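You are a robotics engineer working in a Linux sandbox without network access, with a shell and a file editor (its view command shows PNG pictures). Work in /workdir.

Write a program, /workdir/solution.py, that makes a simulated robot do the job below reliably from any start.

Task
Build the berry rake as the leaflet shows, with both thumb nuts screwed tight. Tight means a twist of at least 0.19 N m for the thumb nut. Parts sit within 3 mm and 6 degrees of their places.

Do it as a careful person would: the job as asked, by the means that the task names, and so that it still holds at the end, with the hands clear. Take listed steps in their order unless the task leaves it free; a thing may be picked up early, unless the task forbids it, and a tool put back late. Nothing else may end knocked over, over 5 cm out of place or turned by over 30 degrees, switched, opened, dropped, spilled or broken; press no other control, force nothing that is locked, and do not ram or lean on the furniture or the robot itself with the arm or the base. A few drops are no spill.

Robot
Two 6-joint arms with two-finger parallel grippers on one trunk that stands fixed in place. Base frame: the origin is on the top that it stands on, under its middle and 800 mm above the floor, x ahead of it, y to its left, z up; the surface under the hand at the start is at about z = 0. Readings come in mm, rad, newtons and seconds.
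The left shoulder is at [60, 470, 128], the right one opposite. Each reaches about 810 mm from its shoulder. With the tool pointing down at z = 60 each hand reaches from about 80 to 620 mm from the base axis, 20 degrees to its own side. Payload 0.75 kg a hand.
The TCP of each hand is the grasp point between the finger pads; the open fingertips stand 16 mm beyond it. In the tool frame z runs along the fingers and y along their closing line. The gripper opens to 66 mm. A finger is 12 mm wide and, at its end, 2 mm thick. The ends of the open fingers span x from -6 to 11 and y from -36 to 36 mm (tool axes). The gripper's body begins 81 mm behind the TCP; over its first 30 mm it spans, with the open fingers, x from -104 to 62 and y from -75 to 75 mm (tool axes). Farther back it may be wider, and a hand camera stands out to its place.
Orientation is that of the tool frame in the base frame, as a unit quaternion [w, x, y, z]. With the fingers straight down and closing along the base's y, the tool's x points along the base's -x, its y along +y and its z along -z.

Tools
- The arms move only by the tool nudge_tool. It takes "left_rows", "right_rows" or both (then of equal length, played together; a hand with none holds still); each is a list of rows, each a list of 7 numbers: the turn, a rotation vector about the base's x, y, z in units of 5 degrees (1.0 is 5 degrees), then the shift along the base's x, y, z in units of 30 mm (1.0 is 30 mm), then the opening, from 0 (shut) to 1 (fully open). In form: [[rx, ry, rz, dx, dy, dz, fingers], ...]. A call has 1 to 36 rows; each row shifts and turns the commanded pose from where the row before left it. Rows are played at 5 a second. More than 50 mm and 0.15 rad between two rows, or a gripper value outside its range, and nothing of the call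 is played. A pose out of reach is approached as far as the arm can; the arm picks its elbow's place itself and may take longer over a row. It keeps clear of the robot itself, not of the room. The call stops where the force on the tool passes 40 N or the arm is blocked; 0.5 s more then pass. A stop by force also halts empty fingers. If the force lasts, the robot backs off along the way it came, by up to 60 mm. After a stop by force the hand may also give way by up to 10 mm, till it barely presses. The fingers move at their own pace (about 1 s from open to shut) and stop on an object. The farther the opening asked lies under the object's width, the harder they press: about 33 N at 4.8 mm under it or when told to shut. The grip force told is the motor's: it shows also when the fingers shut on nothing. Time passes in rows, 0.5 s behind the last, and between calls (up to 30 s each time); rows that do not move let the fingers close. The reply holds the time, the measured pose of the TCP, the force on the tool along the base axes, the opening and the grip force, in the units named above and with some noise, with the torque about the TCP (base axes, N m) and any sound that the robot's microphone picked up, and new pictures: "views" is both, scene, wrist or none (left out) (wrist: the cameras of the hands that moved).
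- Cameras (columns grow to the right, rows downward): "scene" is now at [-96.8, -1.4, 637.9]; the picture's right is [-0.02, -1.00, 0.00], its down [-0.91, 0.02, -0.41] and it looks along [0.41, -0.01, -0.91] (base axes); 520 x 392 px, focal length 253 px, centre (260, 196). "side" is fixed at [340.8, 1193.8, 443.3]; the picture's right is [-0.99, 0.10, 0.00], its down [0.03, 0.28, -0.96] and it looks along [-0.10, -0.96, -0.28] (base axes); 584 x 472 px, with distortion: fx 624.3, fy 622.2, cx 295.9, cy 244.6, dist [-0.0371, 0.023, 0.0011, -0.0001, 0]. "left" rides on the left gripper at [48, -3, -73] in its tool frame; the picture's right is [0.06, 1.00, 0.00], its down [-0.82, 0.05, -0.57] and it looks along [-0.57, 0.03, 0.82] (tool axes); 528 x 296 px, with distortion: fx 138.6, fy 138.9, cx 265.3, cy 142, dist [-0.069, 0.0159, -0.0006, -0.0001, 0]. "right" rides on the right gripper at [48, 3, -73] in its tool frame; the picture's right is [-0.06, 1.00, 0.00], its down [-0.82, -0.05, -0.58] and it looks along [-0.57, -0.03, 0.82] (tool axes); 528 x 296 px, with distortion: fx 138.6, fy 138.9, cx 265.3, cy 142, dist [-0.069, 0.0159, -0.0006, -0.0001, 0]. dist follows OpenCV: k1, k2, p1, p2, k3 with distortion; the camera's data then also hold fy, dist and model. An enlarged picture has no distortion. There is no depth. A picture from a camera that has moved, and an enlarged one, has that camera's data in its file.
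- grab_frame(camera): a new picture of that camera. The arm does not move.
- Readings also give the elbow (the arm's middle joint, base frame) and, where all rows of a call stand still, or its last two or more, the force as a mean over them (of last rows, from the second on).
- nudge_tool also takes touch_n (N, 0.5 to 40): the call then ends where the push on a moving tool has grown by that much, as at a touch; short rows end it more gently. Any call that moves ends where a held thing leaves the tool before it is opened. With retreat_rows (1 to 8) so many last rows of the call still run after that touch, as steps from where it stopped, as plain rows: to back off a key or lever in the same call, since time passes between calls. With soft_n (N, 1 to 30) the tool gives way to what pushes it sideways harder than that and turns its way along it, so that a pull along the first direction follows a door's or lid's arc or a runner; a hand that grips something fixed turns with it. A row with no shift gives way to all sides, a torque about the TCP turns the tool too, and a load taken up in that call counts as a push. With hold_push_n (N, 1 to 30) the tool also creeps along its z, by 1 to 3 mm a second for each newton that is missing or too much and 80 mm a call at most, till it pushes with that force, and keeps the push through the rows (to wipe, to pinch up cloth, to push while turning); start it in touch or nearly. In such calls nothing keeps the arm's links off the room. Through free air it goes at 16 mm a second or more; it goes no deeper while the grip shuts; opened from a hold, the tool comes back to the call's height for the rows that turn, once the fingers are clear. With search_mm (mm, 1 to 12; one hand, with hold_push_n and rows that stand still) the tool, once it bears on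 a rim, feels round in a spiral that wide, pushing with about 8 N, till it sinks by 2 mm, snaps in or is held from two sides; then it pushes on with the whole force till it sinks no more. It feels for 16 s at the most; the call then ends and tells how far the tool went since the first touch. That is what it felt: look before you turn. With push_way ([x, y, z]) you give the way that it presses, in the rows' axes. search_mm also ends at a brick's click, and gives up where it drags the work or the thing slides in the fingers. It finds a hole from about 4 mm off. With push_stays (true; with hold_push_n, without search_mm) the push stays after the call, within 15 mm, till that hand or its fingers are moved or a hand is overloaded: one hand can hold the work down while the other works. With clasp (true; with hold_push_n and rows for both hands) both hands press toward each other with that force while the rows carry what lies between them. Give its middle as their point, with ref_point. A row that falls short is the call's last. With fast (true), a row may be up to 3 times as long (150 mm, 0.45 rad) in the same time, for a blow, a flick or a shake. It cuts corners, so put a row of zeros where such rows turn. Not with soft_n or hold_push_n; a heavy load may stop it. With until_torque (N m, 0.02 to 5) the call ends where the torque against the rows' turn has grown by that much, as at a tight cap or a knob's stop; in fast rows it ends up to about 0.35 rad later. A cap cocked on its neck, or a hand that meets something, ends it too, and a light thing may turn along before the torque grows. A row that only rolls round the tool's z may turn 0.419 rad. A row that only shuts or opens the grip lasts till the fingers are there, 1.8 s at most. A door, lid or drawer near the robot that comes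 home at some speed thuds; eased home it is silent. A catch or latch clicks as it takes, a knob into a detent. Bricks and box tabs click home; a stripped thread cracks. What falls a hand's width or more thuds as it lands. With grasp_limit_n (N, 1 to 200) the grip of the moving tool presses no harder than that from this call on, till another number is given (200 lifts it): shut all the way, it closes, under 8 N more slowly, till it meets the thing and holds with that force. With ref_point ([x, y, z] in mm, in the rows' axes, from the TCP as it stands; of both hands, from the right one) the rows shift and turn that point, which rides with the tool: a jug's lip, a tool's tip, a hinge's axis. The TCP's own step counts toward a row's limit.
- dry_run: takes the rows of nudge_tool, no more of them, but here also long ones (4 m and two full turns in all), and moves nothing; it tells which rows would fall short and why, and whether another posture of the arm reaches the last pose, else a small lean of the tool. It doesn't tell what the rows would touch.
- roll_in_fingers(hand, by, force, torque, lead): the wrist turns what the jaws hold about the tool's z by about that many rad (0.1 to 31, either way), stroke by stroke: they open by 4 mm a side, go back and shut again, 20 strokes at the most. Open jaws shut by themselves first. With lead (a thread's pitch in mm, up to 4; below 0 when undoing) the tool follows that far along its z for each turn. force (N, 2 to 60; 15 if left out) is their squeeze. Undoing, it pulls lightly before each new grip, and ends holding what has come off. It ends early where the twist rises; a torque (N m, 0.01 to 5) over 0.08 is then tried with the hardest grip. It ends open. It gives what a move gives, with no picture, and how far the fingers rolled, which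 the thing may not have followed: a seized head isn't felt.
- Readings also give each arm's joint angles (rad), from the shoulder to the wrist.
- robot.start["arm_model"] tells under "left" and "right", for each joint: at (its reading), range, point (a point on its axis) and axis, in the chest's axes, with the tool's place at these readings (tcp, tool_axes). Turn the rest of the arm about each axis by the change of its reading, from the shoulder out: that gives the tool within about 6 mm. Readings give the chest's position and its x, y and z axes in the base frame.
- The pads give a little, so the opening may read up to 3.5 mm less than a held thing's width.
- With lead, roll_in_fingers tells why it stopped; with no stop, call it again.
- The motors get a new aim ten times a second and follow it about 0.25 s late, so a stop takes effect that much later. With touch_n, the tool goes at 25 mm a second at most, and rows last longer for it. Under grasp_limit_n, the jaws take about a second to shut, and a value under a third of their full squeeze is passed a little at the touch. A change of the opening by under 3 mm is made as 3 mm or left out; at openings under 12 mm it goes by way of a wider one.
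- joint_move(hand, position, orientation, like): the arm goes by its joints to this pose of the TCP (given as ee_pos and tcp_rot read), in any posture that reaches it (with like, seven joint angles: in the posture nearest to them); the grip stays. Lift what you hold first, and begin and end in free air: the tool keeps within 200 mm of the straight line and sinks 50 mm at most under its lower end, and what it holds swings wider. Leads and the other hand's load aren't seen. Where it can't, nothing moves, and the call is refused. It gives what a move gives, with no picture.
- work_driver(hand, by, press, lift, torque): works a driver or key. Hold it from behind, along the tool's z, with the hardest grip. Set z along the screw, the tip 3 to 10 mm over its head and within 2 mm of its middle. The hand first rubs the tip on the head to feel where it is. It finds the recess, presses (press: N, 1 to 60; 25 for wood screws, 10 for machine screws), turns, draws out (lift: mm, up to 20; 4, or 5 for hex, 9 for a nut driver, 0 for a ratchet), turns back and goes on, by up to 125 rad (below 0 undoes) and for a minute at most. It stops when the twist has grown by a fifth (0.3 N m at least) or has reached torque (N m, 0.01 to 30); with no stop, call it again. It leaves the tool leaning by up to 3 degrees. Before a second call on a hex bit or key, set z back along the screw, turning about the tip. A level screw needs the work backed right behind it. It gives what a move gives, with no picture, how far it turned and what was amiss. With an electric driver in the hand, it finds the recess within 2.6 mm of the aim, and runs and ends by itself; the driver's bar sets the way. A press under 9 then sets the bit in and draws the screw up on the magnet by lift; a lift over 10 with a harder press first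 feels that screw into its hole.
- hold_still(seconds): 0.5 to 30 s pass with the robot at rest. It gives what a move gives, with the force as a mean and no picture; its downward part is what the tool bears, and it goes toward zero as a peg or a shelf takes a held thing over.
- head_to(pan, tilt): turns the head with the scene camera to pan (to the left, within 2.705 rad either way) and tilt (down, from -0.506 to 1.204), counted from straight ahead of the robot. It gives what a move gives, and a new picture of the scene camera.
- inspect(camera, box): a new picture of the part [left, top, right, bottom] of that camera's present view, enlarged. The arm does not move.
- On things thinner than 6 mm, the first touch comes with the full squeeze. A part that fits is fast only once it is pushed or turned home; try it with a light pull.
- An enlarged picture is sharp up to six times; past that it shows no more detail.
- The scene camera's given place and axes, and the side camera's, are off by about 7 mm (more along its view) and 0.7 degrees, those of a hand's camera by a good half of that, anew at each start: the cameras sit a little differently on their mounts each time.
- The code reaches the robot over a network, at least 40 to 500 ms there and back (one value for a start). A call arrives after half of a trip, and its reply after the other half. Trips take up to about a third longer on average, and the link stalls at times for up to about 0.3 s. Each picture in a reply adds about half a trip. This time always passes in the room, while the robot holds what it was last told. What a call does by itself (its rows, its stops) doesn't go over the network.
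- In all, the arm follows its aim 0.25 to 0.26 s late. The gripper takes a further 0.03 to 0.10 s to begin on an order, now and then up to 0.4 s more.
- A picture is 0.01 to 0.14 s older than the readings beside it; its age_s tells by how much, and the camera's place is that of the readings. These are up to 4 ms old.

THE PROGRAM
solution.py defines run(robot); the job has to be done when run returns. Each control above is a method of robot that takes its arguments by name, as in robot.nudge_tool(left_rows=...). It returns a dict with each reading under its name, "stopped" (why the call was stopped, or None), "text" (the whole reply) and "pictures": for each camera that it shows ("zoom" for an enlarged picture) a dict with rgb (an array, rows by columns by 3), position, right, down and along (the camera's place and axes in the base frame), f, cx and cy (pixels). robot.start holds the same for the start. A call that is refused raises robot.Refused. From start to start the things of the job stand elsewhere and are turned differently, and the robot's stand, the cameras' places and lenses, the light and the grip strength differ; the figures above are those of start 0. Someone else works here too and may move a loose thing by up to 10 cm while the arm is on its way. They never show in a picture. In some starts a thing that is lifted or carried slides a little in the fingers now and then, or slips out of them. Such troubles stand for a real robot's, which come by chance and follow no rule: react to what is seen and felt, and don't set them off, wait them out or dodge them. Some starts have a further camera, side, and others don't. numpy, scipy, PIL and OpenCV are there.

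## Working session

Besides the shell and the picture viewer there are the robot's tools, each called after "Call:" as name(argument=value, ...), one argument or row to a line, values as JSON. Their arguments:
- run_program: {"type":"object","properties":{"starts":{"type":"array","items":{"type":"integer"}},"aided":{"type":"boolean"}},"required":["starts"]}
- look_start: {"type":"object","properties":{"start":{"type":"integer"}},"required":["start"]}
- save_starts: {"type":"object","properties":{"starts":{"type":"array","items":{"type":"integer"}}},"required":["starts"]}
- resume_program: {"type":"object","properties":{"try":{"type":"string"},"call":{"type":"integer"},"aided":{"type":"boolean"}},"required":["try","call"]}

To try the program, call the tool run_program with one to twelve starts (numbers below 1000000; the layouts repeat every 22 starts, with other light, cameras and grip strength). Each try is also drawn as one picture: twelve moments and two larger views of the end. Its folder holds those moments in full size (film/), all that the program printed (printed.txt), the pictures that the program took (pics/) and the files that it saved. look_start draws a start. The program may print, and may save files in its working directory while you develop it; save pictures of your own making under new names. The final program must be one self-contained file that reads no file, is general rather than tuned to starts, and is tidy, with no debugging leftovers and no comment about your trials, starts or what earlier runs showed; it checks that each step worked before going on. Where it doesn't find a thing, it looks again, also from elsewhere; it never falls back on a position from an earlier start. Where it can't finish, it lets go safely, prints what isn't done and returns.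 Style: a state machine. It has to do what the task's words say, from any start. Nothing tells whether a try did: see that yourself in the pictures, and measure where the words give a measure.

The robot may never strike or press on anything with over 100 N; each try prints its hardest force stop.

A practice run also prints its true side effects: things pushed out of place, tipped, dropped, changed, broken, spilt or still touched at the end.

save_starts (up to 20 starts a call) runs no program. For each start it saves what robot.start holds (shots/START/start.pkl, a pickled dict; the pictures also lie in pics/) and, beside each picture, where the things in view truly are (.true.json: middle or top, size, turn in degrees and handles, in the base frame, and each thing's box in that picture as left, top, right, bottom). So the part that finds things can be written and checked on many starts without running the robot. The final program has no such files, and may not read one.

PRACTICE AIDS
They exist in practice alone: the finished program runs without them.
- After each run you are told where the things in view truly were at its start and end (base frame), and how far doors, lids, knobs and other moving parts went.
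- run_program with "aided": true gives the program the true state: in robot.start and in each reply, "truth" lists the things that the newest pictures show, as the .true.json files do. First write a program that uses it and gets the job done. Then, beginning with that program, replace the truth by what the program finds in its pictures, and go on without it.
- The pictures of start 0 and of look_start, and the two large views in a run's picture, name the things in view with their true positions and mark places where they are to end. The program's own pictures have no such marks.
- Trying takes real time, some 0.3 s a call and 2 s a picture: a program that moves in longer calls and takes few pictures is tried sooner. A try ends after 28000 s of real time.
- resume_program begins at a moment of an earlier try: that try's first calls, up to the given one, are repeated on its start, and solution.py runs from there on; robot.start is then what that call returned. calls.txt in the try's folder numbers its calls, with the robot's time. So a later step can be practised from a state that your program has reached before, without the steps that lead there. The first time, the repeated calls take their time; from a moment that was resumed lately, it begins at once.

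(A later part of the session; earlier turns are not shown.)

```bash
cd /workdir; cat src/25_parts.py src/30_kinds.py src/60_plan.py
```

```text
# ---------------------------------------------------------------- the kit (mm)
# Every part has its z up and its x toward the rake's back, as it sits in the finished rake.

TINE_SPACING = 6.96


def _body():
    solids = [box((-57.5, 57.5), (-76, 76), (0, 10)),
              box((49.3, 57.5), (-60.5, 60.5), (10, 65.8)),
              box((30.5, 49.3), (-60.5, 60.5), (58.8, 65.8))]
    for k in (1, -1):
        solids += [box((-57.5, 48), (55.1 * k, 61.05 * k), (10, 20)),
                   box((-57.5, 48), (69.95 * k, 76 * k), (10, 20)),
                   box((-57.5, -43), (61.05 * k, 69.95 * k), (10, 20)),
                   box((38, 48), (61.05 * k, 69.95 * k), (10, 20)),
                   lathe([(3, 10), (3, 97), (2, 98)], pose(14.5, 50 * k)),
                   lathe([(3, 10), (3, 26.5), (1.8, 28)], pose(-43.5, 35 * k))]
    return Shape(solids)


def _comb():
    bar = box((-10.9, 10.9), (-52.7, 52.7), (0, 14))
    tines = []
    for y in np.arange(-7, 8) * TINE_SPACING:
        tines += [rod((-10.9, y, 4), (-66.3, y, 4), 1.0, 12, 0.08), rod((-66.3, y, 4), (-80.8, y, 10.3), 1.0, 12, 0.08)]
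    rough = [bar, box((-66, -11), (-50, 50), (3, 5)), slab([(-66, 3), (-66, 5), (-81, 11.3), (-81, 9.3)], (-50, 50))]
    return Shape([bar] + tines, [((0, y, 14), 3.75, 1) for y in (35, -35)], rough)


def _side():
    ys = (-3.95, 3.95)
    return Shape([slab([(-89.9, 10.2), (-89.9, 20), (-10.2, 56), (5.4, 56), (7.6, 53.8), (7.6, 10.2)], ys),
                  box((7.6, 14.4), ys, (10.2, 47)),
                  slab([(14.4, 10.2), (14.4, 53.8), (16.6, 56), (89.9, 56), (89.9, 10.2)], ys),
                  box((-10, 70), ys, (0, 10.2))])


def _gate():
    return Shape([lathe([(2.75, -69.3), (2.75, 69.3)], pose(rx=90)),
                  lathe([(4.25, -52), (4.25, 52)], pose(rx=90)),
                  box((-1.25, 1.25), (-52, 52), (-30, -2))])


def _handle():
    return Shape([box((-12.9, 12.9), (-62, 62), (0, 6)),
                  lathe([(8, 6), (8, 47)]),
                  lathe([(8, -45), (11, -42), (11, 42), (8, 45)], pose(z=47, ry=90))],
                 [((0, y, 6), 4.0, 1) for y in (50, -50)])


def _board():
    solids = [box((-112.5, 112.5), (-350, 350), (0, 13))]
    for k in (1, -1):
        solids += [box((x + 4.8 * k, x + 11.5 * k), (170.2, 249.8), (13, 29)) for x in (30, 85)]
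        solids += [box((-75 + 1.8 * k, -75 + 8.6 * k), (-190, -110), (13, 24)),
                   box((41, 89), (-172 + 33 * k, -172 + 40 * k), (13, 23)),
                   rod((48 + 50 * k, -300, 13), (48 + 50 * k, -300, 22), 2.5, weight=0)]
    return Shape(solids)


BODY, COMB, SIDE, GATE, HANDLE, BOARD = _body(), _comb(), _side(), _gate(), _handle(), _board()
TOP = Shape([box((-29, 29), (-72, 72), (0, 10))], [((15, y, 10), 3.75, 1) for y in (50, -50)])
NUT = Shape([lathe([(13, 5), (13, 16)], pose(rz=15), 12), lathe([(7, 0), (7, 5)], pose(rz=15), 12)],
            [((0, 0, 16), 3.2, 1), ((0, 0, 0), 3.2, -1)], step=1.0)
HOLDERS = Shape(BOARD.solids[1:])
BOARD_TOP = 13.0

# Where the board's holders present their parts, in the board's frame.
BODY_HOME = pose(32.5, 0, 13)
SIDE_HOMES = (pose(30, 240, 13, rz=-90), pose(85, 240, 13, rz=-90))
GATE_HOME = pose(-75, -150, 43)
TOP_HOME = pose(65, -172, 23)
HANDLE_HOME = pose(48, -300, 13, rz=90)

# Where the leaflet puts the parts, in the body's frame.
COMB_SEAT = pose(-43.5, 0, 10)
SIDE_SEATS = {'right': pose(-32.5, -65.5, 10), 'left': pose(-32.5, 65.5, 10)}
GATE_SEAT = pose(-21.5, 0, 59.75)
TOP_SEAT = pose(-0.5, 0, 66)
HANDLE_SEAT = pose(14.5, 0, 76)
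NUT_SEATS = {'right': pose(14.5, -50, 82), 'left': pose(14.5, 50, 82)}
SIDE_TONGUE = [(-10, 0, 0), (70, 0, 0)]
SLOT_DEPTH = 10.0
THREAD_LENGTH, THREAD_PITCH = 5.0, 1.0
NUT_FACET = 30
TIGHT = 0.19


# ---------------------------------------------------------------- the gripper, in the tool frame

def _finger(k, margin=0.0):
    """One finger with its tip at y = 0, as the hand's camera sees it."""
    def level(z, xs, ys):
        return [(x + dx, k * (y + dy), z) for x, dx in zip(xs, (-margin, margin)) for y, dy in zip(ys, (-margin, margin))]
    wedge = level(16 + margin, (-2.5, 7.5), (0, 1.1)) + level(-34, (-24.5, 15.6), (7.3, 30.2))
    root = level(-34, (-18, 20), (4, 19)) + level(-52, (-25, 30), (6, 26)) + level(-75, (-28, 32), (6, 30))
    return Shape([Solid(wedge), Solid(root, weight=0)])


def _lattice(xs, ys, zs, step=13.0):
    axes = [np.linspace(a, b, int(np.ceil(abs(b - a) / step)) + 1) for a, b in (xs, ys, zs)]
    return np.stack(np.meshgrid(*axes), axis=-1).reshape(-1, 3)


FINGERS = {k: _finger(k) for k in (1, -1)}
FINGER_MASKS = {k: _finger(k, 0.7) for k in (1, -1)}
TIP_X, TIP_Z = 2.5, 16.0
FINGER_CLOUD = np.vstack([_lattice((TIP_X - half, TIP_X + half), (0.1 * h, min(1 + 0.47 * h, 26)), (TIP_Z - h,) * 2, 6.0)
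                          for h in (0, 3, 7, 12, 18, 24, 30, 37, 45, 55, 65, 78, 90) for half in [min(5 + 0.345 * h, 28)]])
PALM_CLOUD = np.vstack([_lattice((-20, 25), (-75, 75), (-81, -108), 16), _lattice((30, 62), (-12, 12), (-62, -100)),
                        _lattice((-112, -56), (-24, 24), (-92, -140), 25), _lattice((-30, 30), (-30, 30), (-120, -220), 35)])


def gripper_cloud(opening):
    finger = FINGER_CLOUD + (0, opening / 2, 0)
    return np.vstack([finger, finger * (1, -1, 1), PALM_CLOUD])


def grasp(x, y, z, yaw, lean=0.0):
    """The tool's pose with its fingertips at a point, pointing down and leaning about its closing line.

    With yaw 0 the fingers close along y and the hand's camera is on the -x side;
    a lean above 0 moves the wrist to the camera's side.
    """
    return pose(x, y, z, rz=yaw) @ pose(ry=180 - lean) @ pose(-TIP_X, 0, -TIP_Z)


# ---------------------------------------------------------------- how each sort of part is handled

# Fingertips that reach under a part let it go from a little way up: the gap.
Pinch = namedtuple('Pinch', 'tool width cost gap', defaults=[0.0])


def pinches(x, z, width, yaws, leans, cost=0.0, y=0.0, gap=0.0):
    """Ways to hold a part, as tool poses in its frame; a leaning fingertip stays as low as an upright one."""
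    return [Pinch(grasp(x, y, z + 4 * abs(np.sin(np.radians(lean))), yaw, lean), width, cost + abs(lean) / 10, gap)
            for yaw in yaws for lean in leans]


def nut_pinches():
    """Across two flats of the rim, the deeper the better; an upright tool has the nut on its own axis."""
    return [Pinch(pose(z=z, rz=yaw) @ pose(ry=180 - lean) @ pose(z=depth - TIP_Z), 25.5, cost + abs(lean) / 10)
            for z, depth, cost in ((11, 7.5, 0), (11, 3, 8), (13, 2, 10)) for yaw in (0, 180)
            for lean in (0, 15, -15, 30, -30, 45, -45, 60, -60, 90, -90, 135, -135, 180)]


@dataclass
class Kind:
    shape: Shape
    colours: tuple              # its materials; it is sought by the first
    pinches: list
    marks: list                 # the points that have to meet their counterparts
    entry: float                # height over the seat at which they do
    play: float                 # how far off they may then be
    rests: list                 # the ways it can lie, as turns about x and y
    turns: tuple = (0,)         # turns about z that leave it the same
    peek: float = 0.0           # how far in front of its seat it is held so as not to hide the studs
    proud: float = 0.0          # height over the seat at which it comes to rest
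    spin: float = 0.0           # how far it may be turned about its z without that showing from afar

    @property
    def material(self):
        return self.colours[0]


LEANS = (0, 15, -15, 30, -30, 42, -42)
KINDS = {
    'comb': Kind(COMB, ('steel',), [p for y in (0, 14, -14, 24, -24) for p in pinches(0, 7, 21.8, (90, -90), LEANS, abs(y) / 12, y)],
                 [(0, 35, 0), (0, -35, 0)], 18, 0.6, [(0, 0)]),
    'side': Kind(SIDE, ('red',), [p for x in (2, -6, -14) for p in pinches(x, 42 + min(x + 6, 0) * 0.45, 8, (0, 180), LEANS, (2 - x) / 4)],
                 SIDE_TONGUE, SLOT_DEPTH, 0.4, [(0, 0), (90, 0), (-90, 0)]),
    'gate': Kind(GATE, ('blue',), pinches(0, -3.5, 8.5, (90, -90), LEANS), [(0, 65, 0), (0, -65, 0)], 8, 0.9,
                 [(0, 0), (0, 84)], (0, 180)),
    'top': Kind(TOP, ('wood',), pinches(0, -4, 58, (90, -90), LEANS, gap=6.0) + pinches(0, 2.5, 58, (90, -90), LEANS, 4.0),
                [(15, 50, 0), (15, -50, 0)], 32, 0.5, [(0, 0)], peek=60),
    'handle': Kind(HANDLE, ('blue', 'red'), pinches(0, 42, 22, (0, 180), LEANS), [(0, 50, 0), (0, -50, 0)], 22, 0.6,
                   [(0, 0), (0, 55), (130, 0)], (0, 180), peek=32),
    'nut': Kind(NUT, ('brass',), nut_pinches(), [(0, 0, 0)], 16, 0.5,
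                [(0, 0), (0, 35), (0, 90), (0, 180)], tuple(range(0, 360, NUT_FACET)), proud=THREAD_LENGTH, spin=10.0),
}


class Part:
    def __init__(self, name, kind):
        self.name, self.kind = name, KINDS[kind]
        self.shape = self.kind.shape
        self.T = None           # where it was last seen
        self.seat = None        # its pose in the body's frame, once it is fitted there
        self.tight = False
        self.leads = []         # where it may have come to lie after it left the fingers

    def loose(self):
        """Whether it is known to lie somewhere outside the rake."""
        return self.T is not None and self.seat is None

    def middle(self):
        return apply(self.T, self.shape.middle)


class World:
    """The parts board, the rake's body and the parts, in the base frame."""
    MAST = Shape([rod((0, 0, 0), (-45, 0, 640), 32, weight=0), lathe([(50, 0), (50, 25)], weight=0)])

    def __init__(self):
        self.board = self.body = None
        self.parts = {name: Part(name, name.split()[-1])
                      for name in ('comb', 'near side', 'far side', 'gate', 'top', 'handle', 'first nut', 'second nut')}

    def lay_out(self, board):
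        """Expects the parts that have a holder in it."""
        self.board, self.body = board, board @ BODY_HOME
        homes = zip(('near side', 'far side', 'gate', 'top', 'handle'), SIDE_HOMES + (GATE_HOME, TOP_HOME, HANDLE_HOME))
        for name, home in homes:
            self.parts[name].T = board @ home

    def move_body(self, T):
        self.body = T
        for part in self.parts.values():
            if part.seat is not None:
                part.T = T @ part.seat

    def rake(self, without=None):
        """The rake as far as it is built, in the body's frame."""
        return [(BODY, np.eye(4))] + [(p.shape, p.seat) for p in self.parts.values() if p.seat is not None and p is not without]

    def standing(self, without=None):
        parts = [(p.shape, p.T) for p in self.parts.values() if p.T is not None and p is not without]
        return [(BOARD, self.board), (BODY, self.body)] + parts

    def on_board(self, point, margin=0.0):
        return bool(BOARD.solids[0].holds(apply(inv(self.board), [(point[0], point[1], 5)]), margin)[0])

    def levels(self, view, uv, radius):
        """The heights at which a thing of that radius, seen at this pixel, may lie: on the board, the table or the rake."""
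        found = list({BOARD_TOP * self.on_board(view.on_level(uv, BOARD_TOP + 7), margin) for margin in (radius, -radius)})
        tops = []
        for shape, seat in self.rake():
            T = self.body @ seat
            for solid in shape.rough:
                top = apply(T, solid.points)[:, 2].max()
                if solid.holds(apply(inv(T), [view.on_level(uv, top + 7) - (0, 0, 8)]), 2.0)[0]:
                    tops.append(top)
        return found + sorted(set(np.round(tops)))[-2:]

    def landing(self, part, T):
        """The pose T, lowered till the part meets something."""
        while self.clearance(apply(T, part.shape.cloud), part) > 2:
            T = shifted(T, z=-2)
        return T

    def in_the_way(self, part, T):
        """Whether a part lying at T is on the ground that the finished rake takes up, or hard by it."""
        x, y, _ = apply(inv(self.body) @ T, part.shape.cloud).T
        return bool(((x > -140) & (x < 60) & (np.abs(y) < 84)).any())

    def in_workspace(self, point):
        x, y, _ = apply(inv(self.board), point)
        return -280 < x < 150 and -400 < y < 520

    def over_ground(self, cloud):
        """How far the points keep over the board and the table."""
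        x, y, z = apply(inv(self.board), cloud).T
        return (z - BOARD_TOP * ((np.abs(x) < BOARD.high[0] - 2) & (np.abs(y) < BOARD.high[1] - 2))).min()

    def room(self, cloud, without=None):
        """How far the points keep from the holders, the rake and the parts; below zero where they reach into one."""
        things = [(HOLDERS, self.board)] + self.standing(without)[1:]
        return min(shape.distance(apply(inv(T), cloud)) for shape, T in things)

    def clearance(self, cloud, without=None):
        """How far the points keep from all that stands here, and from the clutter behind and beside the board."""
        local = apply(inv(self.board), cloud)
        x, y, z = local.T
        clutter = min((127 + 0.6 * z - x).min() / 1.17, np.maximum(y + 385, z - 240).min(), np.maximum(520 - y, z - 120).min())
        return min(z.min(), clutter, BOARD.distance(local), self.MAST.distance(cloud), self.room(cloud, without))


# ---------------------------------------------------------------- planning

Transfer = namedtuple('Transfer', 'cost part arm pinch start goal seat')


def within_reach(arm, T):
    """T, drawn toward the shoulder as far as the arm needs; None if that doesn't help."""
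    inward = unit(arm.shoulder[:2] - T[:2, 3])
    for distance in (0, 10, 20, 35, 50, 75, 100, 140, 190):
        nearer = shifted(T, *(inward * distance))
        if arm.solve(nearer) is not None:
            return nearer
    return None


def route(world, arm, goal):
    """The lowest way up, across and down to the goal that keeps clear, as three lists of joint angles."""
    def clear(T):
        return world.clearance(arm.cloud(T), arm.held)

    room = 18.0 if arm.held is None else 24.0
    needs = (min(clear(arm.tool) - 2, room), room, min(clear(goal) - 2, room))
    best = (-np.inf, None)
    for extra in (0, 15, 30, 45, 60, 80, 105, 135, 170, 210, 260, 320):
        height = min(arm.tool[2, 3], goal[2, 3]) + extra
        up, over = (within_reach(arm, shifted(T, z=max(0, height - T[2, 3]))) for T in (arm.tool, goal))
        legs = [None] if up is None or over is None else [arm.line(None, up), arm.line(up, over, 30), arm.line(over, goal)]
        if all(leg is not None for leg in legs):
            poses = [[arm.true_tool(q) for q in leg] for leg in legs]
            poses[1].append(up)
            spare = min(clear(T) - need for leg, need in zip(poses, needs) for T in leg)
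            best = max(best, (spare, legs), key=lambda b: b[0])
            if spare >= 0:
                break
    if best[0] < 9 - room:
        raise Setback('no clear way')
    return best[1]


def effort(world, arm, part, T, pinch, lift):
    """What it costs this arm to hold the part at T with this pinch and lift it; None where it can't."""
    tool = T @ pinch.tool
    if tool[2, 2] > -np.cos(np.radians(50)) or abs(tool[2, 1]) > 0.4:
        return None
    q = arm.solve(shifted(tool, z=lift), 1.0)
    if q is None or arm.solve(tool, 1.0) is None:
        return None
    fingers = gripper_cloud(min(pinch.width + 8, arm.FULL_OPENING))
    gap = min(world.clearance(apply(shifted(tool, z=up), fingers), part) for up in (0, 12, 30))
    stretch = np.linalg.norm(apply(tool, (0, 0, -200)) - arm.shoulder)
    strain = max(0, stretch - 550) / 20 + 0.3 * max(0, abs(q[5]) - 2) + 4 * abs(tool[2, 1])
    return None if gap < 1.5 else max(0, 6 - gap) + strain


def alike(part, T):
    """The poses that can't be told from T."""
    return [T @ pose(rz=turn) for turn in part.kind.turns]


class Planner:
    """Chooses hand and pinch for the parts as they lie now."""
    DETOUR = 9.0

    def __init__(self, world, arms, failed=()):
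        """failed lists the transfers that have gone wrong; grips like theirs count as dearer."""
        self.world, self.arms, self.known = world, arms, {}
        self.failed = [(plan.arm, plan.start @ plan.pinch.tool) for plan in failed]

    def distrust(self, arm, tool):
        twists = [twist_between(tried, tool) for other, tried in self.failed if other is arm]
        return 3.0 * sum(np.linalg.norm(twist[:3]) < 0.2 and np.linalg.norm(twist[3:]) < 10 for twist in twists)

    def cheapest(self, arm, part, T, pinch, lift):
        """The least effort over the poses like T, with that pose; None if none serves."""
        key = (arm, part, T.tobytes(), id(pinch), lift)
            costs = [(effort(self.world, arm, part, like, pinch, lift), like) for like in alike(part, T)]
            costs = [(cost + self.distrust(arm, like @ pinch.tool), like) for cost, like in costs if cost is not None]
            self.known[key] = min(costs, key=lambda c: c[0], default=None)

    def transfer(self, part, start, goal, seat=None, limit=np.inf):
        """The best way for one hand to take the part from start to goal, or None; seat tells that the goal is in the rake."""
        best = None
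        for pinch in sorted(part.kind.pinches, key=lambda p: p.cost):
            if pinch.cost >= limit or (part.shape is NUT and seat is not None and tilt_of(pinch.tool) < 175):
                continue
            lift = 20 if seat is None else part.kind.entry + 10 - pinch.gap
            for arm in self.arms:
                taking = self.cheapest(arm, part, start, pinch, 25)
                giving = taking and self.cheapest(arm, part, shifted(goal, z=pinch.gap), pinch, lift)
                cost = giving and pinch.cost + taking[0] + giving[0]
                if giving and cost < limit:
                    in_rake = None if seat is None else inv(self.world.body) @ shifted(giving[1], z=-pinch.gap)
                    limit, best = cost, Transfer(cost, part, arm, pinch, taking[1], giving[1], in_rake)
        return best

    def free_places(self, part, turns):
        """Poses in which the part would lie on the board with room around it, the handiest first."""
        world = self.world
        spots = [apply(world.board, (x, y, 0)) for x in (-65, 0) for y in range(-280, 321, 40)]
        for spot in sorted(spots, key=lambda spot: np.hypot(spot[0] - 200, spot[1] + 40)):
            for turn in turns:
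                T = resting(part.shape, world.board @ turn, spot, BOARD_TOP)
                if (all(map(world.on_board, apply(T, part.shape.corners))) and not world.in_the_way(part, T)
                        and world.room(apply(T, part.shape.cloud), part) > 20):
                    yield T

    def stations(self, part, turns):
        """Places where the part can be left for another grip, as (pose, seat or None); a side can only stand in a slot."""
        world = self.world
        if part.shape is SIDE:
            places = [(world.body @ seat, seat) for seat in SIDE_SEATS.values()]
            sides = [p for p in world.parts.values() if p.shape is SIDE and p.T is not None]
            return [(T, seat) for T, seat in places if all(np.linalg.norm(p.T[:3, 3] - T[:3, 3]) > 20 for p in sides)]
        return [] if part.shape is GATE else [(T, None) for T in islice(self.free_places(part, turns), 8)]

    def way_down(self, arm, pinch):
        """The free place on the board that suits the part in this arm's hand best, held with that pinch; or None."""
        part = arm.held
        turns = [pose(rz=yaw) for yaw in range(0, 360, 45)]
        places = [shifted(T, z=pinch.gap) for T in islice(self.free_places(part, turns), 80)]
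        costs = [(effort(self.world, arm, part, T, pinch, 30), T) for T in places]
        return min((c for c in costs if c[0] is not None), key=lambda c: c[0], default=(None, None))[1]

    def aside(self, part):
        """A transfer that sets the part down, upright if it can, out of the way."""
        for tilt in (0, 90) if part.shape is NUT else (0,):
            turns = [pose(ry=tilt, rz=yaw) for yaw in (0, 90, 180, 270)[:1 if part.shape is NUT and not tilt else 4]]
            best = None
            for station, in_rake in self.stations(part, turns):
                best = self.transfer(part, part.T, station, in_rake, np.inf if best is None else best.cost - 1) or best
            if best:
                return best
        return None

    def step(self, parts, seat):
        """The next transfer toward fitting one of these parts at the seat: straight there, or by a station."""
        goal = self.world.body @ seat
        plans = [self.transfer(part, part.T, goal, seat) for part in parts]
        best = min(filter(None, plans), key=lambda plan: plan.cost, default=None)
        limit = np.inf if best is None else best.cost - self.DETOUR
        for part in parts:
            turns = [pose(rz=yaw) for yaw in ((0,) if part.shape is NUT else (0, 90, -90))]
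            for station, in_rake in self.stations(part, turns) if limit > 0 else ():
                second = self.transfer(part, station, goal, seat, limit)
                first = second and self.transfer(part, part.T, station, in_rake, limit - second.cost)
                if first:
                    limit, best = first.cost + second.cost - 1, first
        for part in parts:
            best = best or self.aside(part)
        return best
```

```bash
cd /workdir; cat dev/hooks.py; cat tools/sm.sh tools/lg.sh; cat /tmp/ed.py; ls; ls runs 2>/dev/null | tail -20
```

```text
# ======== DEV HOOKS
import pickle, sys, time, os
from PIL import Image
_LAST = [0]; _LOG = open('log.txt', 'w'); _N = [0, 0]; _JOB = [None]; _TRUTH = {}
def log(*a):
    j = _JOB[0]
    print('[%d %.0f]' % (_N[0], j.link.readings['clock'] if j else 0), *a, file=_LOG, flush=True)
np.set_printoptions(suppress=True, linewidth=200, precision=2)
def tw(t): return np.r_[np.degrees(t[:3]), t[3:]].round(2)
_print = print
def print(*a, **k):
    if 'file' in k: return _print(*a, **k)
    log('PRINT', *a)
    if not str(a[0]).startswith('the ') or LOUD: _print('[%d]' % _N[0], *a)
LOUD = False
_call = Link.call
def call(self, tool, **k):
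    _N[0] += 1
    r = _call(self, tool, **k)
    t = r.get('truth')
    if t:
        _TRUTH['now'] = t if isinstance(t, list) else t['things']
    if r.get('stopped'): log('STOPPED', tool, r['stopped'])
    if tool not in ('nudge_tool', 'inspect', 'head_to', 'grab_frame') or 'ound' in r['text']: log('TEXT', tool, {a: b for a, b in k.items() if 'rows' not in a}, ' / '.join(l for l in r['text'].split('\n') if not l.startswith(('left_', 'right_', 'chest', 'head', 'clock')))[:400])
    return r
Link.call = call
def _overlay(view, group, T, occ, name):
    im = (255 * (view.rgb / 255) ** 0.7).astype(np.uint8); s = 1.5
    im = cv2.resize(im, None, fx=s, fy=s, interpolation=cv2.INTER_CUBIC)
    o = Outline(view, group, T, occ, 900)
    for u, v in o.at(T)[1] if len(o.P) else ():
        cv2.circle(im, (int(((u + .5) * s - .5) * 16), int(((v + .5) * s - .5) * 16)), 12, (0, 255, 0), -1, cv2.LINE_AA, 4)
    Image.fromarray(im).save(name, quality=88)
_search = Fitter.search
def _fsearch(self, *a, **k):
    f = _search(self, *a, **k); who = sys._getframe(1).f_code.co_name
    if who == 'fitted':
        who = sys._getframe(2).f_code.co_name
        if a[0] in (200, 150, 400):
            if f.match > _LAST[0] + 0.02: log('  wide', who, '%.2f' % f.match, tw(twist_between(self.guess, f.T, self.pivot)))
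            return f
    _LAST[0] = f.match; _N[1] += 1
    name = 'f%03d_%s.jpg' % (_N[1], who)
    log('  fit', name, 'match %.2f n %d' % (f.match, f.count), tw(twist_between(self.guess, f.T, self.pivot)))
    _overlay(self.views[0], self.group, f.T, self.occluders, name)
    return f
Fitter.search = _fsearch
_identify = identify
def identify(view, part, point, world, fingers=()):
    f = _identify(view, part, point, world, fingers); _N[1] += 1; name = 'f%03d_identify.jpg' % _N[1]
    if f.T is not None:
        log('  identify', name, part.name, 'match %.2f n %d' % (f.match, f.count), apply(f.T, part.shape.middle), 'yaw %.0f tilt %.0f' % (yaw_of(f.T), tilt_of(f.T)))
        _overlay(view, [(part.shape, np.eye(4))], f.T, [], name)
    return f
_settle = Arm.settle
def settle(self, goal, within, points=((TIP_X, 0, TIP_Z),), *a, **k):
    n = _N[0]; r = _settle(self, goal, within, points, *a, **k)
    if not r or _N[0] - n > 3 or min(within) < 0.8: log('  settle', r, _N[0] - n, (apply(self.tool, points) - apply(goal, points)).round(1).tolist())
    return r
_drive = Arm.drive; _DR = open('drives.pkl', 'wb')
def drive(self, path, chosen=None, *a, **k):
    q0, aim0, s0 = self.q, self.aim, self.slack; r = _drive(self, path, chosen, *a, **k)
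    pickle.dump(dict(arm=self.name, n=_N[0], who=sys._getframe(2).f_code.co_name, q0=q0, q1=self.q, want=path[-1], rows=len(path), chosen=chosen, s0=s0, aim0=aim0, aim1=self.aim, play=self._play(), F=self.force), _DR); _DR.flush()
    return r
Arm.drive = drive
Arm.settle = settle
_move = Arm.move
def move(self, goal, *a, **k):
    before = self.tool; r = _move(self, goal, *a, **k)
    if sys._getframe(1).f_code.co_name in ('sink', 'slot_in', 'let_down'):
        log('    ', sys._getframe(1).f_code.co_name, '%.1f>%.1f' % (before[2, 3] - goal[2, 3], before[2, 3] - self.tool[2, 3]), tw(twist_between(goal, self.tool))[3:5].round(1), 'F', self.force.round(0))
    return r
Arm.move = move
_grip = Arm.grip
def grip(self, o, **k):
    r = _grip(self, o, **k)
    if sys._getframe(1).f_code.co_name == 'stroke': return r
    log('  grip %.1f -> %.1f force %.0f' % (o, r, self.link.readings[self.name + '_gripper_force'])); return r
Arm.grip = grip
_roll = Arm.roll
def roll(self, angle, *a, **k):
    q = self.q[5]; r = _roll(self, angle, *a, **k)
    if k.get('until_torque', 0) > 0.15 or r: log('  roll %.0f went %.0f' % (angle, np.degrees(self.q[5] - q)), k, 'M', self.link.readings[self.name + '_moment'][2], 'F', self.force, 'open', self.opening, 'z %.1f' % self.tool[2, 3], bool(r))
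    return r
Arm.roll = roll
def _nuts():
    t = _TRUTH.get('now', []); b = [x for x in t if x['name'] == 'rake body']
    return b and [int(wrap(x['yaw'] - b[0]['yaw'])) for x in sorted(t, key=lambda x: x['centre'][1]) if x['name'] == 'thumb nut' and x['centre'][2] > 90]
_cs = Hand.check_seated
def check_seated(self, part, seat):
    r = _cs(self, part, seat)
    if sys._getframe(1).f_code.co_name != 'sight_nut': log('  off', part.name, tw(np.kron(np.eye(2), self.world.body[:3, :3].T) @ r), _nuts())
    return r
Hand.check_seated = check_seated
_sh = Hand.sight_held
def sight_held(self, *a, **k):
    before = self.arm.in_hand; r = _sh(self, *a, **k); t = tw(twist_between(before, self.arm.in_hand, np.array([TIP_X, 0, TIP_Z - 4])))
    if np.abs(t[:3]).max() > 4 or np.abs(t[3:]).max() > 2.5: log('PRINT slid', self.arm.held.name, t.round(0))
    return r
Hand.sight_held = sight_held
_ci = Hand.sight_nut
def sight_nut(self, nut):
    T = self.arm.tool; h = _ci(self, nut); log('  nut in tool', apply(inv(T), nut.middle()).round(1), 'h %.1f' % h[0], 'yaw %.0f' % (yaw_of(inv(self.world.body) @ nut.T) % 30), _nuts(), [a % 30 for a in _nuts() or []]); return h
Hand.sight_nut = sight_nut
_rl = Arm.relax
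def relax(self, bias):
    T = self.tool; b = self.bias(); _rl(self, bias); who = sys._getframe(1).f_code.co_name
    log('  relax', who, 'push', (self.chain(self.q)[1][3:] @ (b - bias)).round(1), 'moved', (self.tool - T)[:3, 3].round(1), 'F', self.force.round(0))
Arm.relax = relax
_mb = World.move_body
def move_body(self, T):
    _mb(self, T); log('  body', T[:3, 3].round(1), 'yaw %.1f tilt %.1f' % (yaw_of(T), tilt_of(T)))
World.move_body = move_body
def _dump(job, name):
    w = job.world
    d = dict(n=_N[0], state=name, number=job.number, board=w.board, body=w.body, corr=job.head.correction, whole=job.head.whole,
             parts={k: (p.T, p.seat, p.tight) for k, p in w.parts.items()}, start={k: v for k, v in job.link.robot.start.items() if k != 'truth'}, hands={})
    d['whole'] = None if d['whole'] is None else dict(vars(d['whole']))
    d['start']['pictures'] = {k: v for k, v in d['start']['pictures'].items() if k in ('left', 'right')}
    for k, h in job.hands.items():
        a = h.arm
        d['hands'][k] = dict(error=a.error, covariance=a.covariance, slack=a.slack, order=a.order, aim=a.aim, in_hand=a.in_hand, held=a.held and a.held.name, pinch=h.pinch and tuple(h.pinch), q=a.q)
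    t = job.transfer
    d['transfer'] = t and (t.cost, t.part.name, t.arm.name, tuple(t.pinch), t.start, t.goal, t.seat)
    pickle.dump(d, open('state_%d.pkl' % _N[0], 'wb'))
def restore(robot, path):
    d = pickle.load(open(path, 'rb')); now = robot.start
    class R:
        start = d['start']; Refused = robot.Refused
        def __getattr__(s, n): return getattr(robot, n)
    job = Job(R()); _JOB[0] = job; w = job.world; _N[0] = d['n']
    job.link.readings = now if 'left_ee_pos' in now else job.link.call('hold_still', seconds=0.5)
    job.number, w.board, w.body, job.head.correction = d['number'], d['board'], d['body'], d['corr']
    job.head.whole = View.__new__(View); vars(job.head.whole).update(d['whole'])
    for k, v in d['parts'].items(): w.parts[k].T, w.parts[k].seat, w.parts[k].tight = v
    for k, v in d['hands'].items():
        h = job.hands[k]; a = h.arm
        a.error, a.covariance, a.slack, a.order, a.aim, a.in_hand = (v[x] for x in ('error', 'covariance', 'slack', 'order', 'aim', 'in_hand'))
        h.calibrated = True; a.held = v['held'] and w.parts[v['held']]; h.pinch = v['pinch'] and Pinch(*v['pinch']); a.read()
    t = d['transfer']
    job.transfer = t and Transfer(t[0], w.parts[t[1]], job.hands[t[2]].arm, Pinch(*t[3]), *t[4:])
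    return job, State[d['state'].upper()]
for _s in State:
    if _s is not State.END:
        def _wrap(name, f):
            def g(self):
                _JOB[0] = self
                t = self.transfer
                log('==', name.upper(), '' if name not in ('pick',) else '%s %s cost %.1f lean %.0f yaw %.0f ->' % (t.part.name, t.arm.name, t.cost, np.degrees(np.arccos(-t.pinch.tool[2, 2])), yaw_of(t.start @ t.pinch.tool @ pose(ry=180))) + str(t.goal[:3, 3]))
                if name in ('locate', 'pick', 'fit', 'screw', 'recover', 'set_down', 'verify', 'finish', 'retighten', 'regrip'): _dump(self, name)
                return f(self)
            return g
        setattr(Job, _s.name.lower(), _wrap(_s.name.lower(), getattr(Job, _s.name.lower())))
#!/bin/bash
# sm.sh run : one summary per start
for d in /workdir/runs/$1*; do echo "## $(basename $d) $(tail -1 $d/calls.txt | cut -d' ' -f1-3) $(grep -o 'force [1-9][0-9]' $d/log.txt | head -1)"
grep "== PICK\|PRINT\|== FINISH" $d/log.txt | sed 's/^\[\([0-9]*\) [0-9]*\] /\1 /; s/== PICK \(.*\) \(right\|left\) cost \([0-9.]*\) lean \([0-9]*\).*/\1:\2\/\3\/\4/; s/^[0-9]* PRINT the .* sits \(.*\) mm and \(.*\) degrees.*/(\1,\2)/; s/PRINT the \(.*\) nut is tight, \(.*\) mm.*/TIGHT\2/; s/PRINT /!!/; s/:right/:R/; s/:left/:L/; s/\/0.0\/0$//; s/first //; s/second //' | tr '\n' ' '; echo; done
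#!/bin/bash
# lg.sh run [from-pattern] : compact log
sed -n "/${2:-.}/,\$p" /workdir/runs/$1*/log.txt | grep -v "confirm\|CHOOSE\|LOCATE\|== PLAN" | sed 's/match /m/; s/\.jpg//; s/  */ /g; s/\[ /[/g; s/^\[\([0-9]*\) [0-9]*\]/\1/; s/ fit f/ f/; s/sight_//' | cut -c1-${W:-130}
import re
def sub(path, old, new, count=1):
    s=open(path).read()
    assert s.count(old)>=1, (path, old)
    assert count!=1 or s.count(old)==1, ('many', path, old)
    open(path,'w').write(s.replace(old,new))
build.sh
dev
old
pics
runs
shots
solution.py
src
start0
tools
024_start49
024_start50
024_start51
024_start53
024_start55
024_start56
024_start57
024_start61
025_start45
025_start47
025_start48
025_start50
025_start52
025_start53
025_start54
025_start55
025_start56
025_start57
025_start58
025_start59
```

```bash
cd /workdir; cat src/50_head.py
```

```text
# ---------------------------------------------------------------- finding things

def resting(shape, turn, middle, level):
    """The shape turned so, with its middle over a point and its lowest corner on the level."""
    x, y, _ = middle - apply(turn, shape.middle)
    return shifted(turn, x, y, level - apply(turn, shape.cloud)[:, 2].min())


def patches(view, part, world, fingers=()):
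    """The middles of the picture's patches that could be this part, each with how odd it is for that."""
    mask, on_rake = view.likeness(part.kind.material), np.zeros((view.height, view.width), bool)
    alike = [(other.shape, other.T) for other in world.parts.values()
             if other is not part and other.T is not None and part.kind.material in other.kind.colours]
    for shape, T in alike + list(fingers) + ([(BODY, world.body)] if part.kind.material == 'wood' else []):
        mask &= ~view.silhouette(shape, T, 2)
    for shape, T in world.standing(part)[1:]:
        on_rake |= view.silhouette(shape, T, 2)
    usual = {'steel': 5000, 'red': 5000, 'blue': 2500, 'wood': 8000, 'brass': 550}[part.kind.material]
    found = []
    for region, unlikely in ((mask & ~on_rake, 0.0), (mask & on_rake, 1.0)):
        region = cv2.morphologyEx(np.uint8(region), cv2.MORPH_CLOSE, np.ones((5, 5)))
        _, _, stats, middles = cv2.connectedComponentsWithStats(region)
        for area, uv in zip(stats[1:, cv2.CC_STAT_AREA], middles[1:]):
            point = view.on_level(uv, BOARD_TOP + 7)
            oddness = abs(np.log(area / view.scale(point) ** 2 / usual))
            if oddness < 1.9 and world.in_workspace(point):
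                found.append((oddness + unlikely, point))
    return found


def borne_out(view, part, fit, fingers=(), match=0.42):
    """Whether the fitted outline follows the picture's edges and holds the part's colour."""
    if not fit.good(match, 20):
        return False
    inside = view.silhouette(part.shape, fit.T)
    for shape, T in fingers:
        inside &= ~view.silhouette(shape, T)
    return part.kind.material == 'steel' or not inside.any() or view.likeness(part.kind.material, 0.5)[inside].mean() > 0.15


def likeliest(view, part, world, attempts):
    """The best of several rough fits, each with its fitter, once they are set on the ground where nothing else bears them."""
    shape, fits = part.shape, []
    for fit, fitter in sorted(attempts, key=lambda attempt: -attempt[0].merit):
        if len(fits) < 8 and view.holds(shape, fit.T):
            cloud, middle = apply(fit.T, shape.cloud), apply(fit.T, shape.middle)
            gap, ray = world.over_ground(cloud), middle - view.eye
            slide = ray * gap / -ray[2] if gap < 0 or world.room(cloud, part) > 4 else np.zeros(3)
            guess = shifted(fitter.guess, *(middle + slide - apply(fitter.guess, shape.middle)))
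            fitter = Fitter([view], shape, guess, spread(9, 9, 6, 1.0), fitter.occluders, middle + slide)
            fits.append(fitter.refine(fitter.rough(shifted(fit.T, *slide)).T))
    clouds = (apply(fit.T, shape.cloud) for fit in fits)
    possible = [fit for fit, cloud in zip(fits, clouds) if min(world.over_ground(cloud), world.room(cloud, part)) > -2.8]
    return max(possible, key=lambda fit: fit.merit, default=Fit(None))


def identify(view, part, point, world, fingers=()):
    """Fits a part that shows near the point in any of the ways that it can lie."""
    shape, others = part.shape, world.standing(part)[1:] + list(fingers)
    uv, size, flat, leaning = view.project(point), np.linalg.norm(shape.high - shape.low), [], []
    for level in world.levels(view, uv, size / 2):
        for rx, ry in part.kind.rests:
            for yaw in range(0, 360 if shape is not NUT or ry % 180 else 1, 20 if shape is not NUT else 30):
                turn = pose(rx=rx, ry=ry, rz=yaw)
                middle = view.on_level(uv, apply(resting(shape, turn, point, level), shape.middle)[2])
                for chances, sigma in ((flat, spread(1, 9, size / 10, 1)), (leaning, spread(8, 9, size / 10, 5))):
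                    fitter = Fitter([view], shape, resting(shape, turn, middle, level), sigma, others, middle)
                    chances += [(score, T, fitter) for score, T in fitter.guesses(10, 1)]
    best = [chance for chances in (flat, leaning) for chance in sorted(chances, key=lambda c: -c[0])[:12]]
    return likeliest(view, part, world, [(fitter.rough(T), fitter) for _, T, fitter in best])


def follow(view, part, lead, world, fingers=()):
    """Fits a part that fell at a pose and may have slid or tipped from there."""
    others, middle = world.standing(part) + list(fingers), apply(lead, part.shape.middle)
    attempts = []
    for sigma, tries, keep in ((spread(1, 3, 4, 1), 30, 3), (spread(3, 14, 18, 3), 150, 6), (spread(14, 14, 18, 10), 400, 14)):
        fitter = Fitter([view], part.shape, lead, sigma, others, middle)
        attempts += [(fitter.rough(T), fitter) for _, T in fitter.guesses(tries, keep)]
    return likeliest(view, part, world, attempts)


def search(world, part, views, close_up, fingers=()):
    """The part's pose if it shows where it fell or in one of the views, or None; close_up takes a picture of given points."""
    found = sorted((patch for view in views for patch in patches(view, part, world, fingers)), key=lambda f: f[0])
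    places = [(apply(lead, part.shape.middle), lead) for lead in part.leads] + [(point, None) for _, point in found[:6]]
    reach, best = 0.65 * np.linalg.norm(part.shape.high - part.shape.low), Fit(None)
    for point, lead in places:
        view = close_up(point + reach * np.array([(1, 1, 0), (1, -1, 0), (-1, 1, 0), (-1, -1, 0)]))
        fit = identify(view, part, point, world, fingers) if lead is None else follow(view, part, lead, world, fingers)
        if fit.match > best.match and borne_out(view, part, fit, fingers):
            best = fit
        if best.match > 0.6:
            break
    return best.T


class Head:
    """The scene camera; once the board is found, its place is corrected against the board."""
    GAZES = ((0.0, 1.0), (-0.4, 1.0), (0.4, 1.0), (0.0, 0.75))

    def __init__(self, link, world):
        self.link, self.world = link, world
        self.correction, self.whole = np.eye(4), None

    def turn(self, pan, tilt):
        picture = self.link.call('head_to', pan=pan, tilt=tilt)['pictures']['scene']
        self.whole = View(picture, camera_pose(picture) @ self.correction)

    def view(self, points):
        picture = self.link.enlarge('scene', self.whole, points)
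        return View(picture, camera_pose(picture) @ self.correction)

    def board_views(self, board):
        """Two enlarged pictures that cover the board and the table in front of it."""
        return [self.view(apply(board, [(x, y, z) for x in (-230, 125) for y in ys for z in (0, 50)]))
                for ys in ((-20, 480), (-390, 100))]

    def guess_board(self):
        """Slides the colours of the parts in their holders over the picture."""
        along = np.linspace(-1, 1, 9)[:, None]
        spots = [('red', apply(home, along * (45, 0, 0) + (35, 0, 40))) for home in SIDE_HOMES]
        spots += [('red', apply(HANDLE_HOME, along * (40, 0, 0) + (0, 0, 50))), ('blue', apply(HANDLE_HOME, along * (0, 55, 0))),
                  ('blue', apply(GATE_HOME, along * (0, 45, 0))), ('wood', apply(TOP_HOME, along * (0, 60, 0) + (0, 0, 10))),
                  ('wood', apply(BODY_HOME, along * (0, 45, 0) + (0, 0, 10)))]
        maps = {m: cv2.GaussianBlur(np.float32(self.whole.likeness(m)), (0, 0), 2.0) for m in ('red', 'blue', 'wood')}
        places = np.stack(np.meshgrid(np.arange(150, 480, 6.0), np.arange(-450, 450, 6.0), [0.0]), axis=-1).reshape(-1, 3)
        best = (-1, None)
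        for yaw in range(-30, 31, 5):
            score = 0
            for material, points in spots:
                uv = self.whole.project(places[:, None] + apply(pose(rz=yaw), points))
                score = score + np.sqrt(cv2.remap(maps[material], np.float32(uv), None, cv2.INTER_LINEAR).mean(axis=1))
            best = max(best, (score.max(), pose(*places[score.argmax()], rz=yaw)), key=lambda b: b[0])
        return best[1]

    def find_board(self):
        for gaze in self.GAZES:
            self.turn(*gaze)
            guess = self.guess_board()
            self.world.lay_out(guess)
            group = [(shape, inv(guess) @ T) for shape, T in self.world.standing()]
            views = self.board_views(guess)
            fit = Fitter([self.whole], group, guess, spread(1, 3, 10, 8)).search(100)
            fit = Fitter(views, group, fit.T, spread(1, 1, 4, 10)).search(100)
            if fit.good(0.42, 300):
                upright = twisted(fit.T, np.r_[np.cross(fit.T[:3, 2], (0, 0, 1)), 0, 0, 0], self.whole.eye)
                along = self.whole.place[:3, 2]
                board = levelled(shifted(upright, *(-along * upright[2, 3] / along[2])), 0)
                self.correction = inv(self.whole.place) @ board @ inv(fit.T) @ self.whole.place
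                self.whole.place = self.whole.place @ self.correction
                self.world.lay_out(board)
                return
        raise Setback('the parts board is not to be seen')

    def find_rake(self):
        """Looks for the rake where it stood, and then all around."""
        world = self.world
        guess, loose = levelled(world.body, BOARD_TOP), [(p.shape, p.T) for p in world.parts.values() if p.loose()]

        def near(T):
            view = self.view(apply(T, [(x, y, z) for x in (-135, 70) for y in (-90, 90) for z in (0, 100)]))
            return Fitter([view], world.rake(), T, spread(0.3, 3, 6, 0.7), loose).search()

        fit = near(guess)
        if not fit.good(0.48, 100):
            view = self.view(apply(guess, [(x, y, 0) for x in (-230, 160) for y in (-190, 190)]))
            wide = Fitter([view], world.rake(), guess, spread(0.3, 15, 50, 0.5), loose).search(300, 12)
            fit = max(fit, near(wide.T), key=lambda f: f.match)
        if not fit.good(0.35, 100):
            raise Setback('the rake is not to be seen')
        world.move_body(levelled(fit.T, BOARD_TOP))

    def confirm(self, part, T, sigma):
        """The part's pose, if it shows about at T."""
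        view = self.view(apply(T, part.shape.middle + 1.3 * (part.shape.corners - part.shape.middle)))
        others = self.world.standing(part)
        fit = Fitter([view], part.shape, T, sigma, others, apply(T, part.shape.middle)).search(30, 3)
        return fit.T if borne_out(view, part, fit) else None

    def search(self, part):
        """The part's pose wherever it lies on or by the board, or None."""
        return search(self.world, part, self.board_views(self.world.board), self.view)
```

```bash
cd /workdir; for s in 45 47 48 50 52 53 54 55 56 57 58 59; do echo "## $s"; grep "== SCREW\|== RETI\|  body\|== FINISH" runs/025_start$s/log.txt | awk '/==/{printf "\n%s %s %s: ", $1,$3,$4; next} {for(i=1;i<=NF;i++) if($i=="yaw") printf "%s ", $(i+1)}' | tail -n +2 | cut -c1-200; echo; done; cat runs/018*/printed.txt | tail -5; ls runs/025_start47 | grep -v "^f\|state"
```

```text
## 45
[419 == SCREW: -0.1 -0.6 -0.8 -1.1 -0.6 -1.6 -1.3 -1.1 -1.2 -1.4 -1.1 -1.2 -1.2 
[683 == SCREW: -1.2 -3.7 -4.0 -4.6 -4.6 -5.2 -5.3 -5.5 -5.8 
[866 == RETIGHTEN: -5.8 
[883 == FINISH: 

## 47
[598 == SCREW: 0.6 -0.2 -0.1 -0.0 -0.4 -0.8 -4.1 -3.8 -4.8 -5.5 -5.8 -5.7 -5.9 
[855 == SCREW: -5.9 -8.5 -10.1 -12.1 -12.1 -13.1 -22.6 -23.2 -23.0 
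[1100 == RETIGHTEN: -22.8 
[1117 == FINISH: 

## 48
[536 == SCREW: 0.7 1.1 1.2 0.7 0.6 0.2 -0.0 0.2 0.2 -0.5 -0.5 -0.5 -1.1 
[804 == SCREW: -1.0 -1.9 -2.5 -2.5 -3.6 -3.7 -4.1 -4.4 -4.4 
[1017 == RETIGHTEN: -4.1 -4.3 -4.2 
[1062 == FINISH: 

## 50
[552 == SCREW: 0.1 -0.8 -0.6 -1.0 -1.8 -2.1 -2.3 -2.1 -3.3 -3.6 -3.8 -3.3 -3.1 
[812 == SCREW: -3.1 -3.9 -4.0 -4.7 -5.5 -6.1 -7.0 -7.0 -8.5 
[1044 == RETIGHTEN: -8.3 -8.4 -8.4 
[1083 == FINISH: 

## 52
[698 == SCREW: -2.7 -3.2 -3.5 -3.5 -3.9 -3.8 -3.2 -3.0 -3.2 -3.1 -3.0 -3.0 -3.0 
[971 == SCREW: -2.9 -5.8 -6.3 -6.8 -7.1 -7.1 -7.2 -7.2 -7.0 
[1159 == RETIGHTEN: -7.0 
[1177 == FINISH: 

## 53
[583 == SCREW: -0.2 -0.8 -0.7 -1.4 -1.7 -1.8 -0.2 0.0 -0.2 -0.6 -0.4 -0.1 -0.3 -0.1 -0.2 
[862 == SCREW: -0.2 -4.4 
[886 == SCREW: -4.5 -6.9 -7.3 -7.5 -7.4 -7.5 -8.8 -9.0 -18.5 -21.0 
[1098 == RETIGHTEN: -21.2 
[1118 == FINISH: 

## 54
[506 == SCREW: 0.4 -0.1 0.2 0.5 0.2 0.0 0.1 0.5 0.5 -0.7 -0.6 -0.5 -0.4 
[778 == SCREW: -0.5 -2.7 -2.4 -2.8 -2.7 -3.4 -4.0 -4.6 -4.6 
[971 == RETIGHTEN: -4.5 
[991 == FINISH: 

## 55
[441 == SCREW: -0.4 -0.4 -0.3 -0.8 -0.7 -0.7 -1.1 -0.8 -0.4 -0.5 -0.0 -0.3 -0.3 -0.8 
[701 == SCREW: -0.8 -1.6 -1.8 -2.5 -2.8 -3.0 -5.7 -6.2 -6.3 
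[895 == RETIGHTEN: -6.2 
[911 == FINISH: 

## 56
[398 == SCREW: 0.4 0.4 0.3 0.1 0.0 -0.2 -0.3 0.0 0.2 -0.4 -0.6 -1.1 -0.8 -0.9 -0.9 
[676 == SCREW: -0.9 -2.4 -2.8 -3.4 -3.4 -3.6 -4.1 -4.8 -5.1 -5.7 -7.1 
[886 == RETIGHTEN: -7.0 
[904 == FINISH: 

## 57
[608 == SCREW: -5.4 -6.1 -6.4 -6.4 -6.8 -6.8 -6.9 -6.8 -6.9 -6.5 -8.6 -8.9 -8.7 -8.7 -8.7 
[902 == SCREW: -8.7 -9.8 -10.4 -11.1 -11.6 -11.8 -12.2 -12.9 -13.7 -13.6 
[1103 == RETIGHTEN: -13.4 -13.4 
[1132 == FINISH: 

## 58
[509 == SCREW: 0.0 0.5 0.4 -0.3 0.3 -0.3 -1.6 -2.1 -1.7 -2.1 -2.0 -1.9 -1.6 -1.6 -1.2 
[794 == SCREW: -1.2 -1.7 -2.1 -2.4 -3.7 -4.4 -5.0 -24.7 
[1025 == SCREW: -24.9 -26.3 -27.0 -28.6 
[1081 == RETIGHTEN: -28.5 
[1105 == FINISH: 

## 59
[655 == SCREW: -0.8 -1.8 -2.1 -2.8 -3.0 -3.1 -2.9 -2.8 -2.8 -2.6 -2.8 -2.6 -2.7 
[892 == SCREW: -2.8 -3.2 -3.3 -4.2 -4.6 -6.0 -6.8 -7.3 -7.3 
[1169 == RETIGHTEN: -7.1 
[1190 == FINISH: 

[767] screw: the fingers shut to 0.0 mm on the nut
[817] screw: the fingers shut to 0.0 mm on the nut
[877] screw: the fingers shut to 0.0 mm on the nut
[946] screw: the fingers shut to 0.0 mm on the nut
calls.txt
drives.pkl
log.txt
pics
printed.txt
solution.py
```

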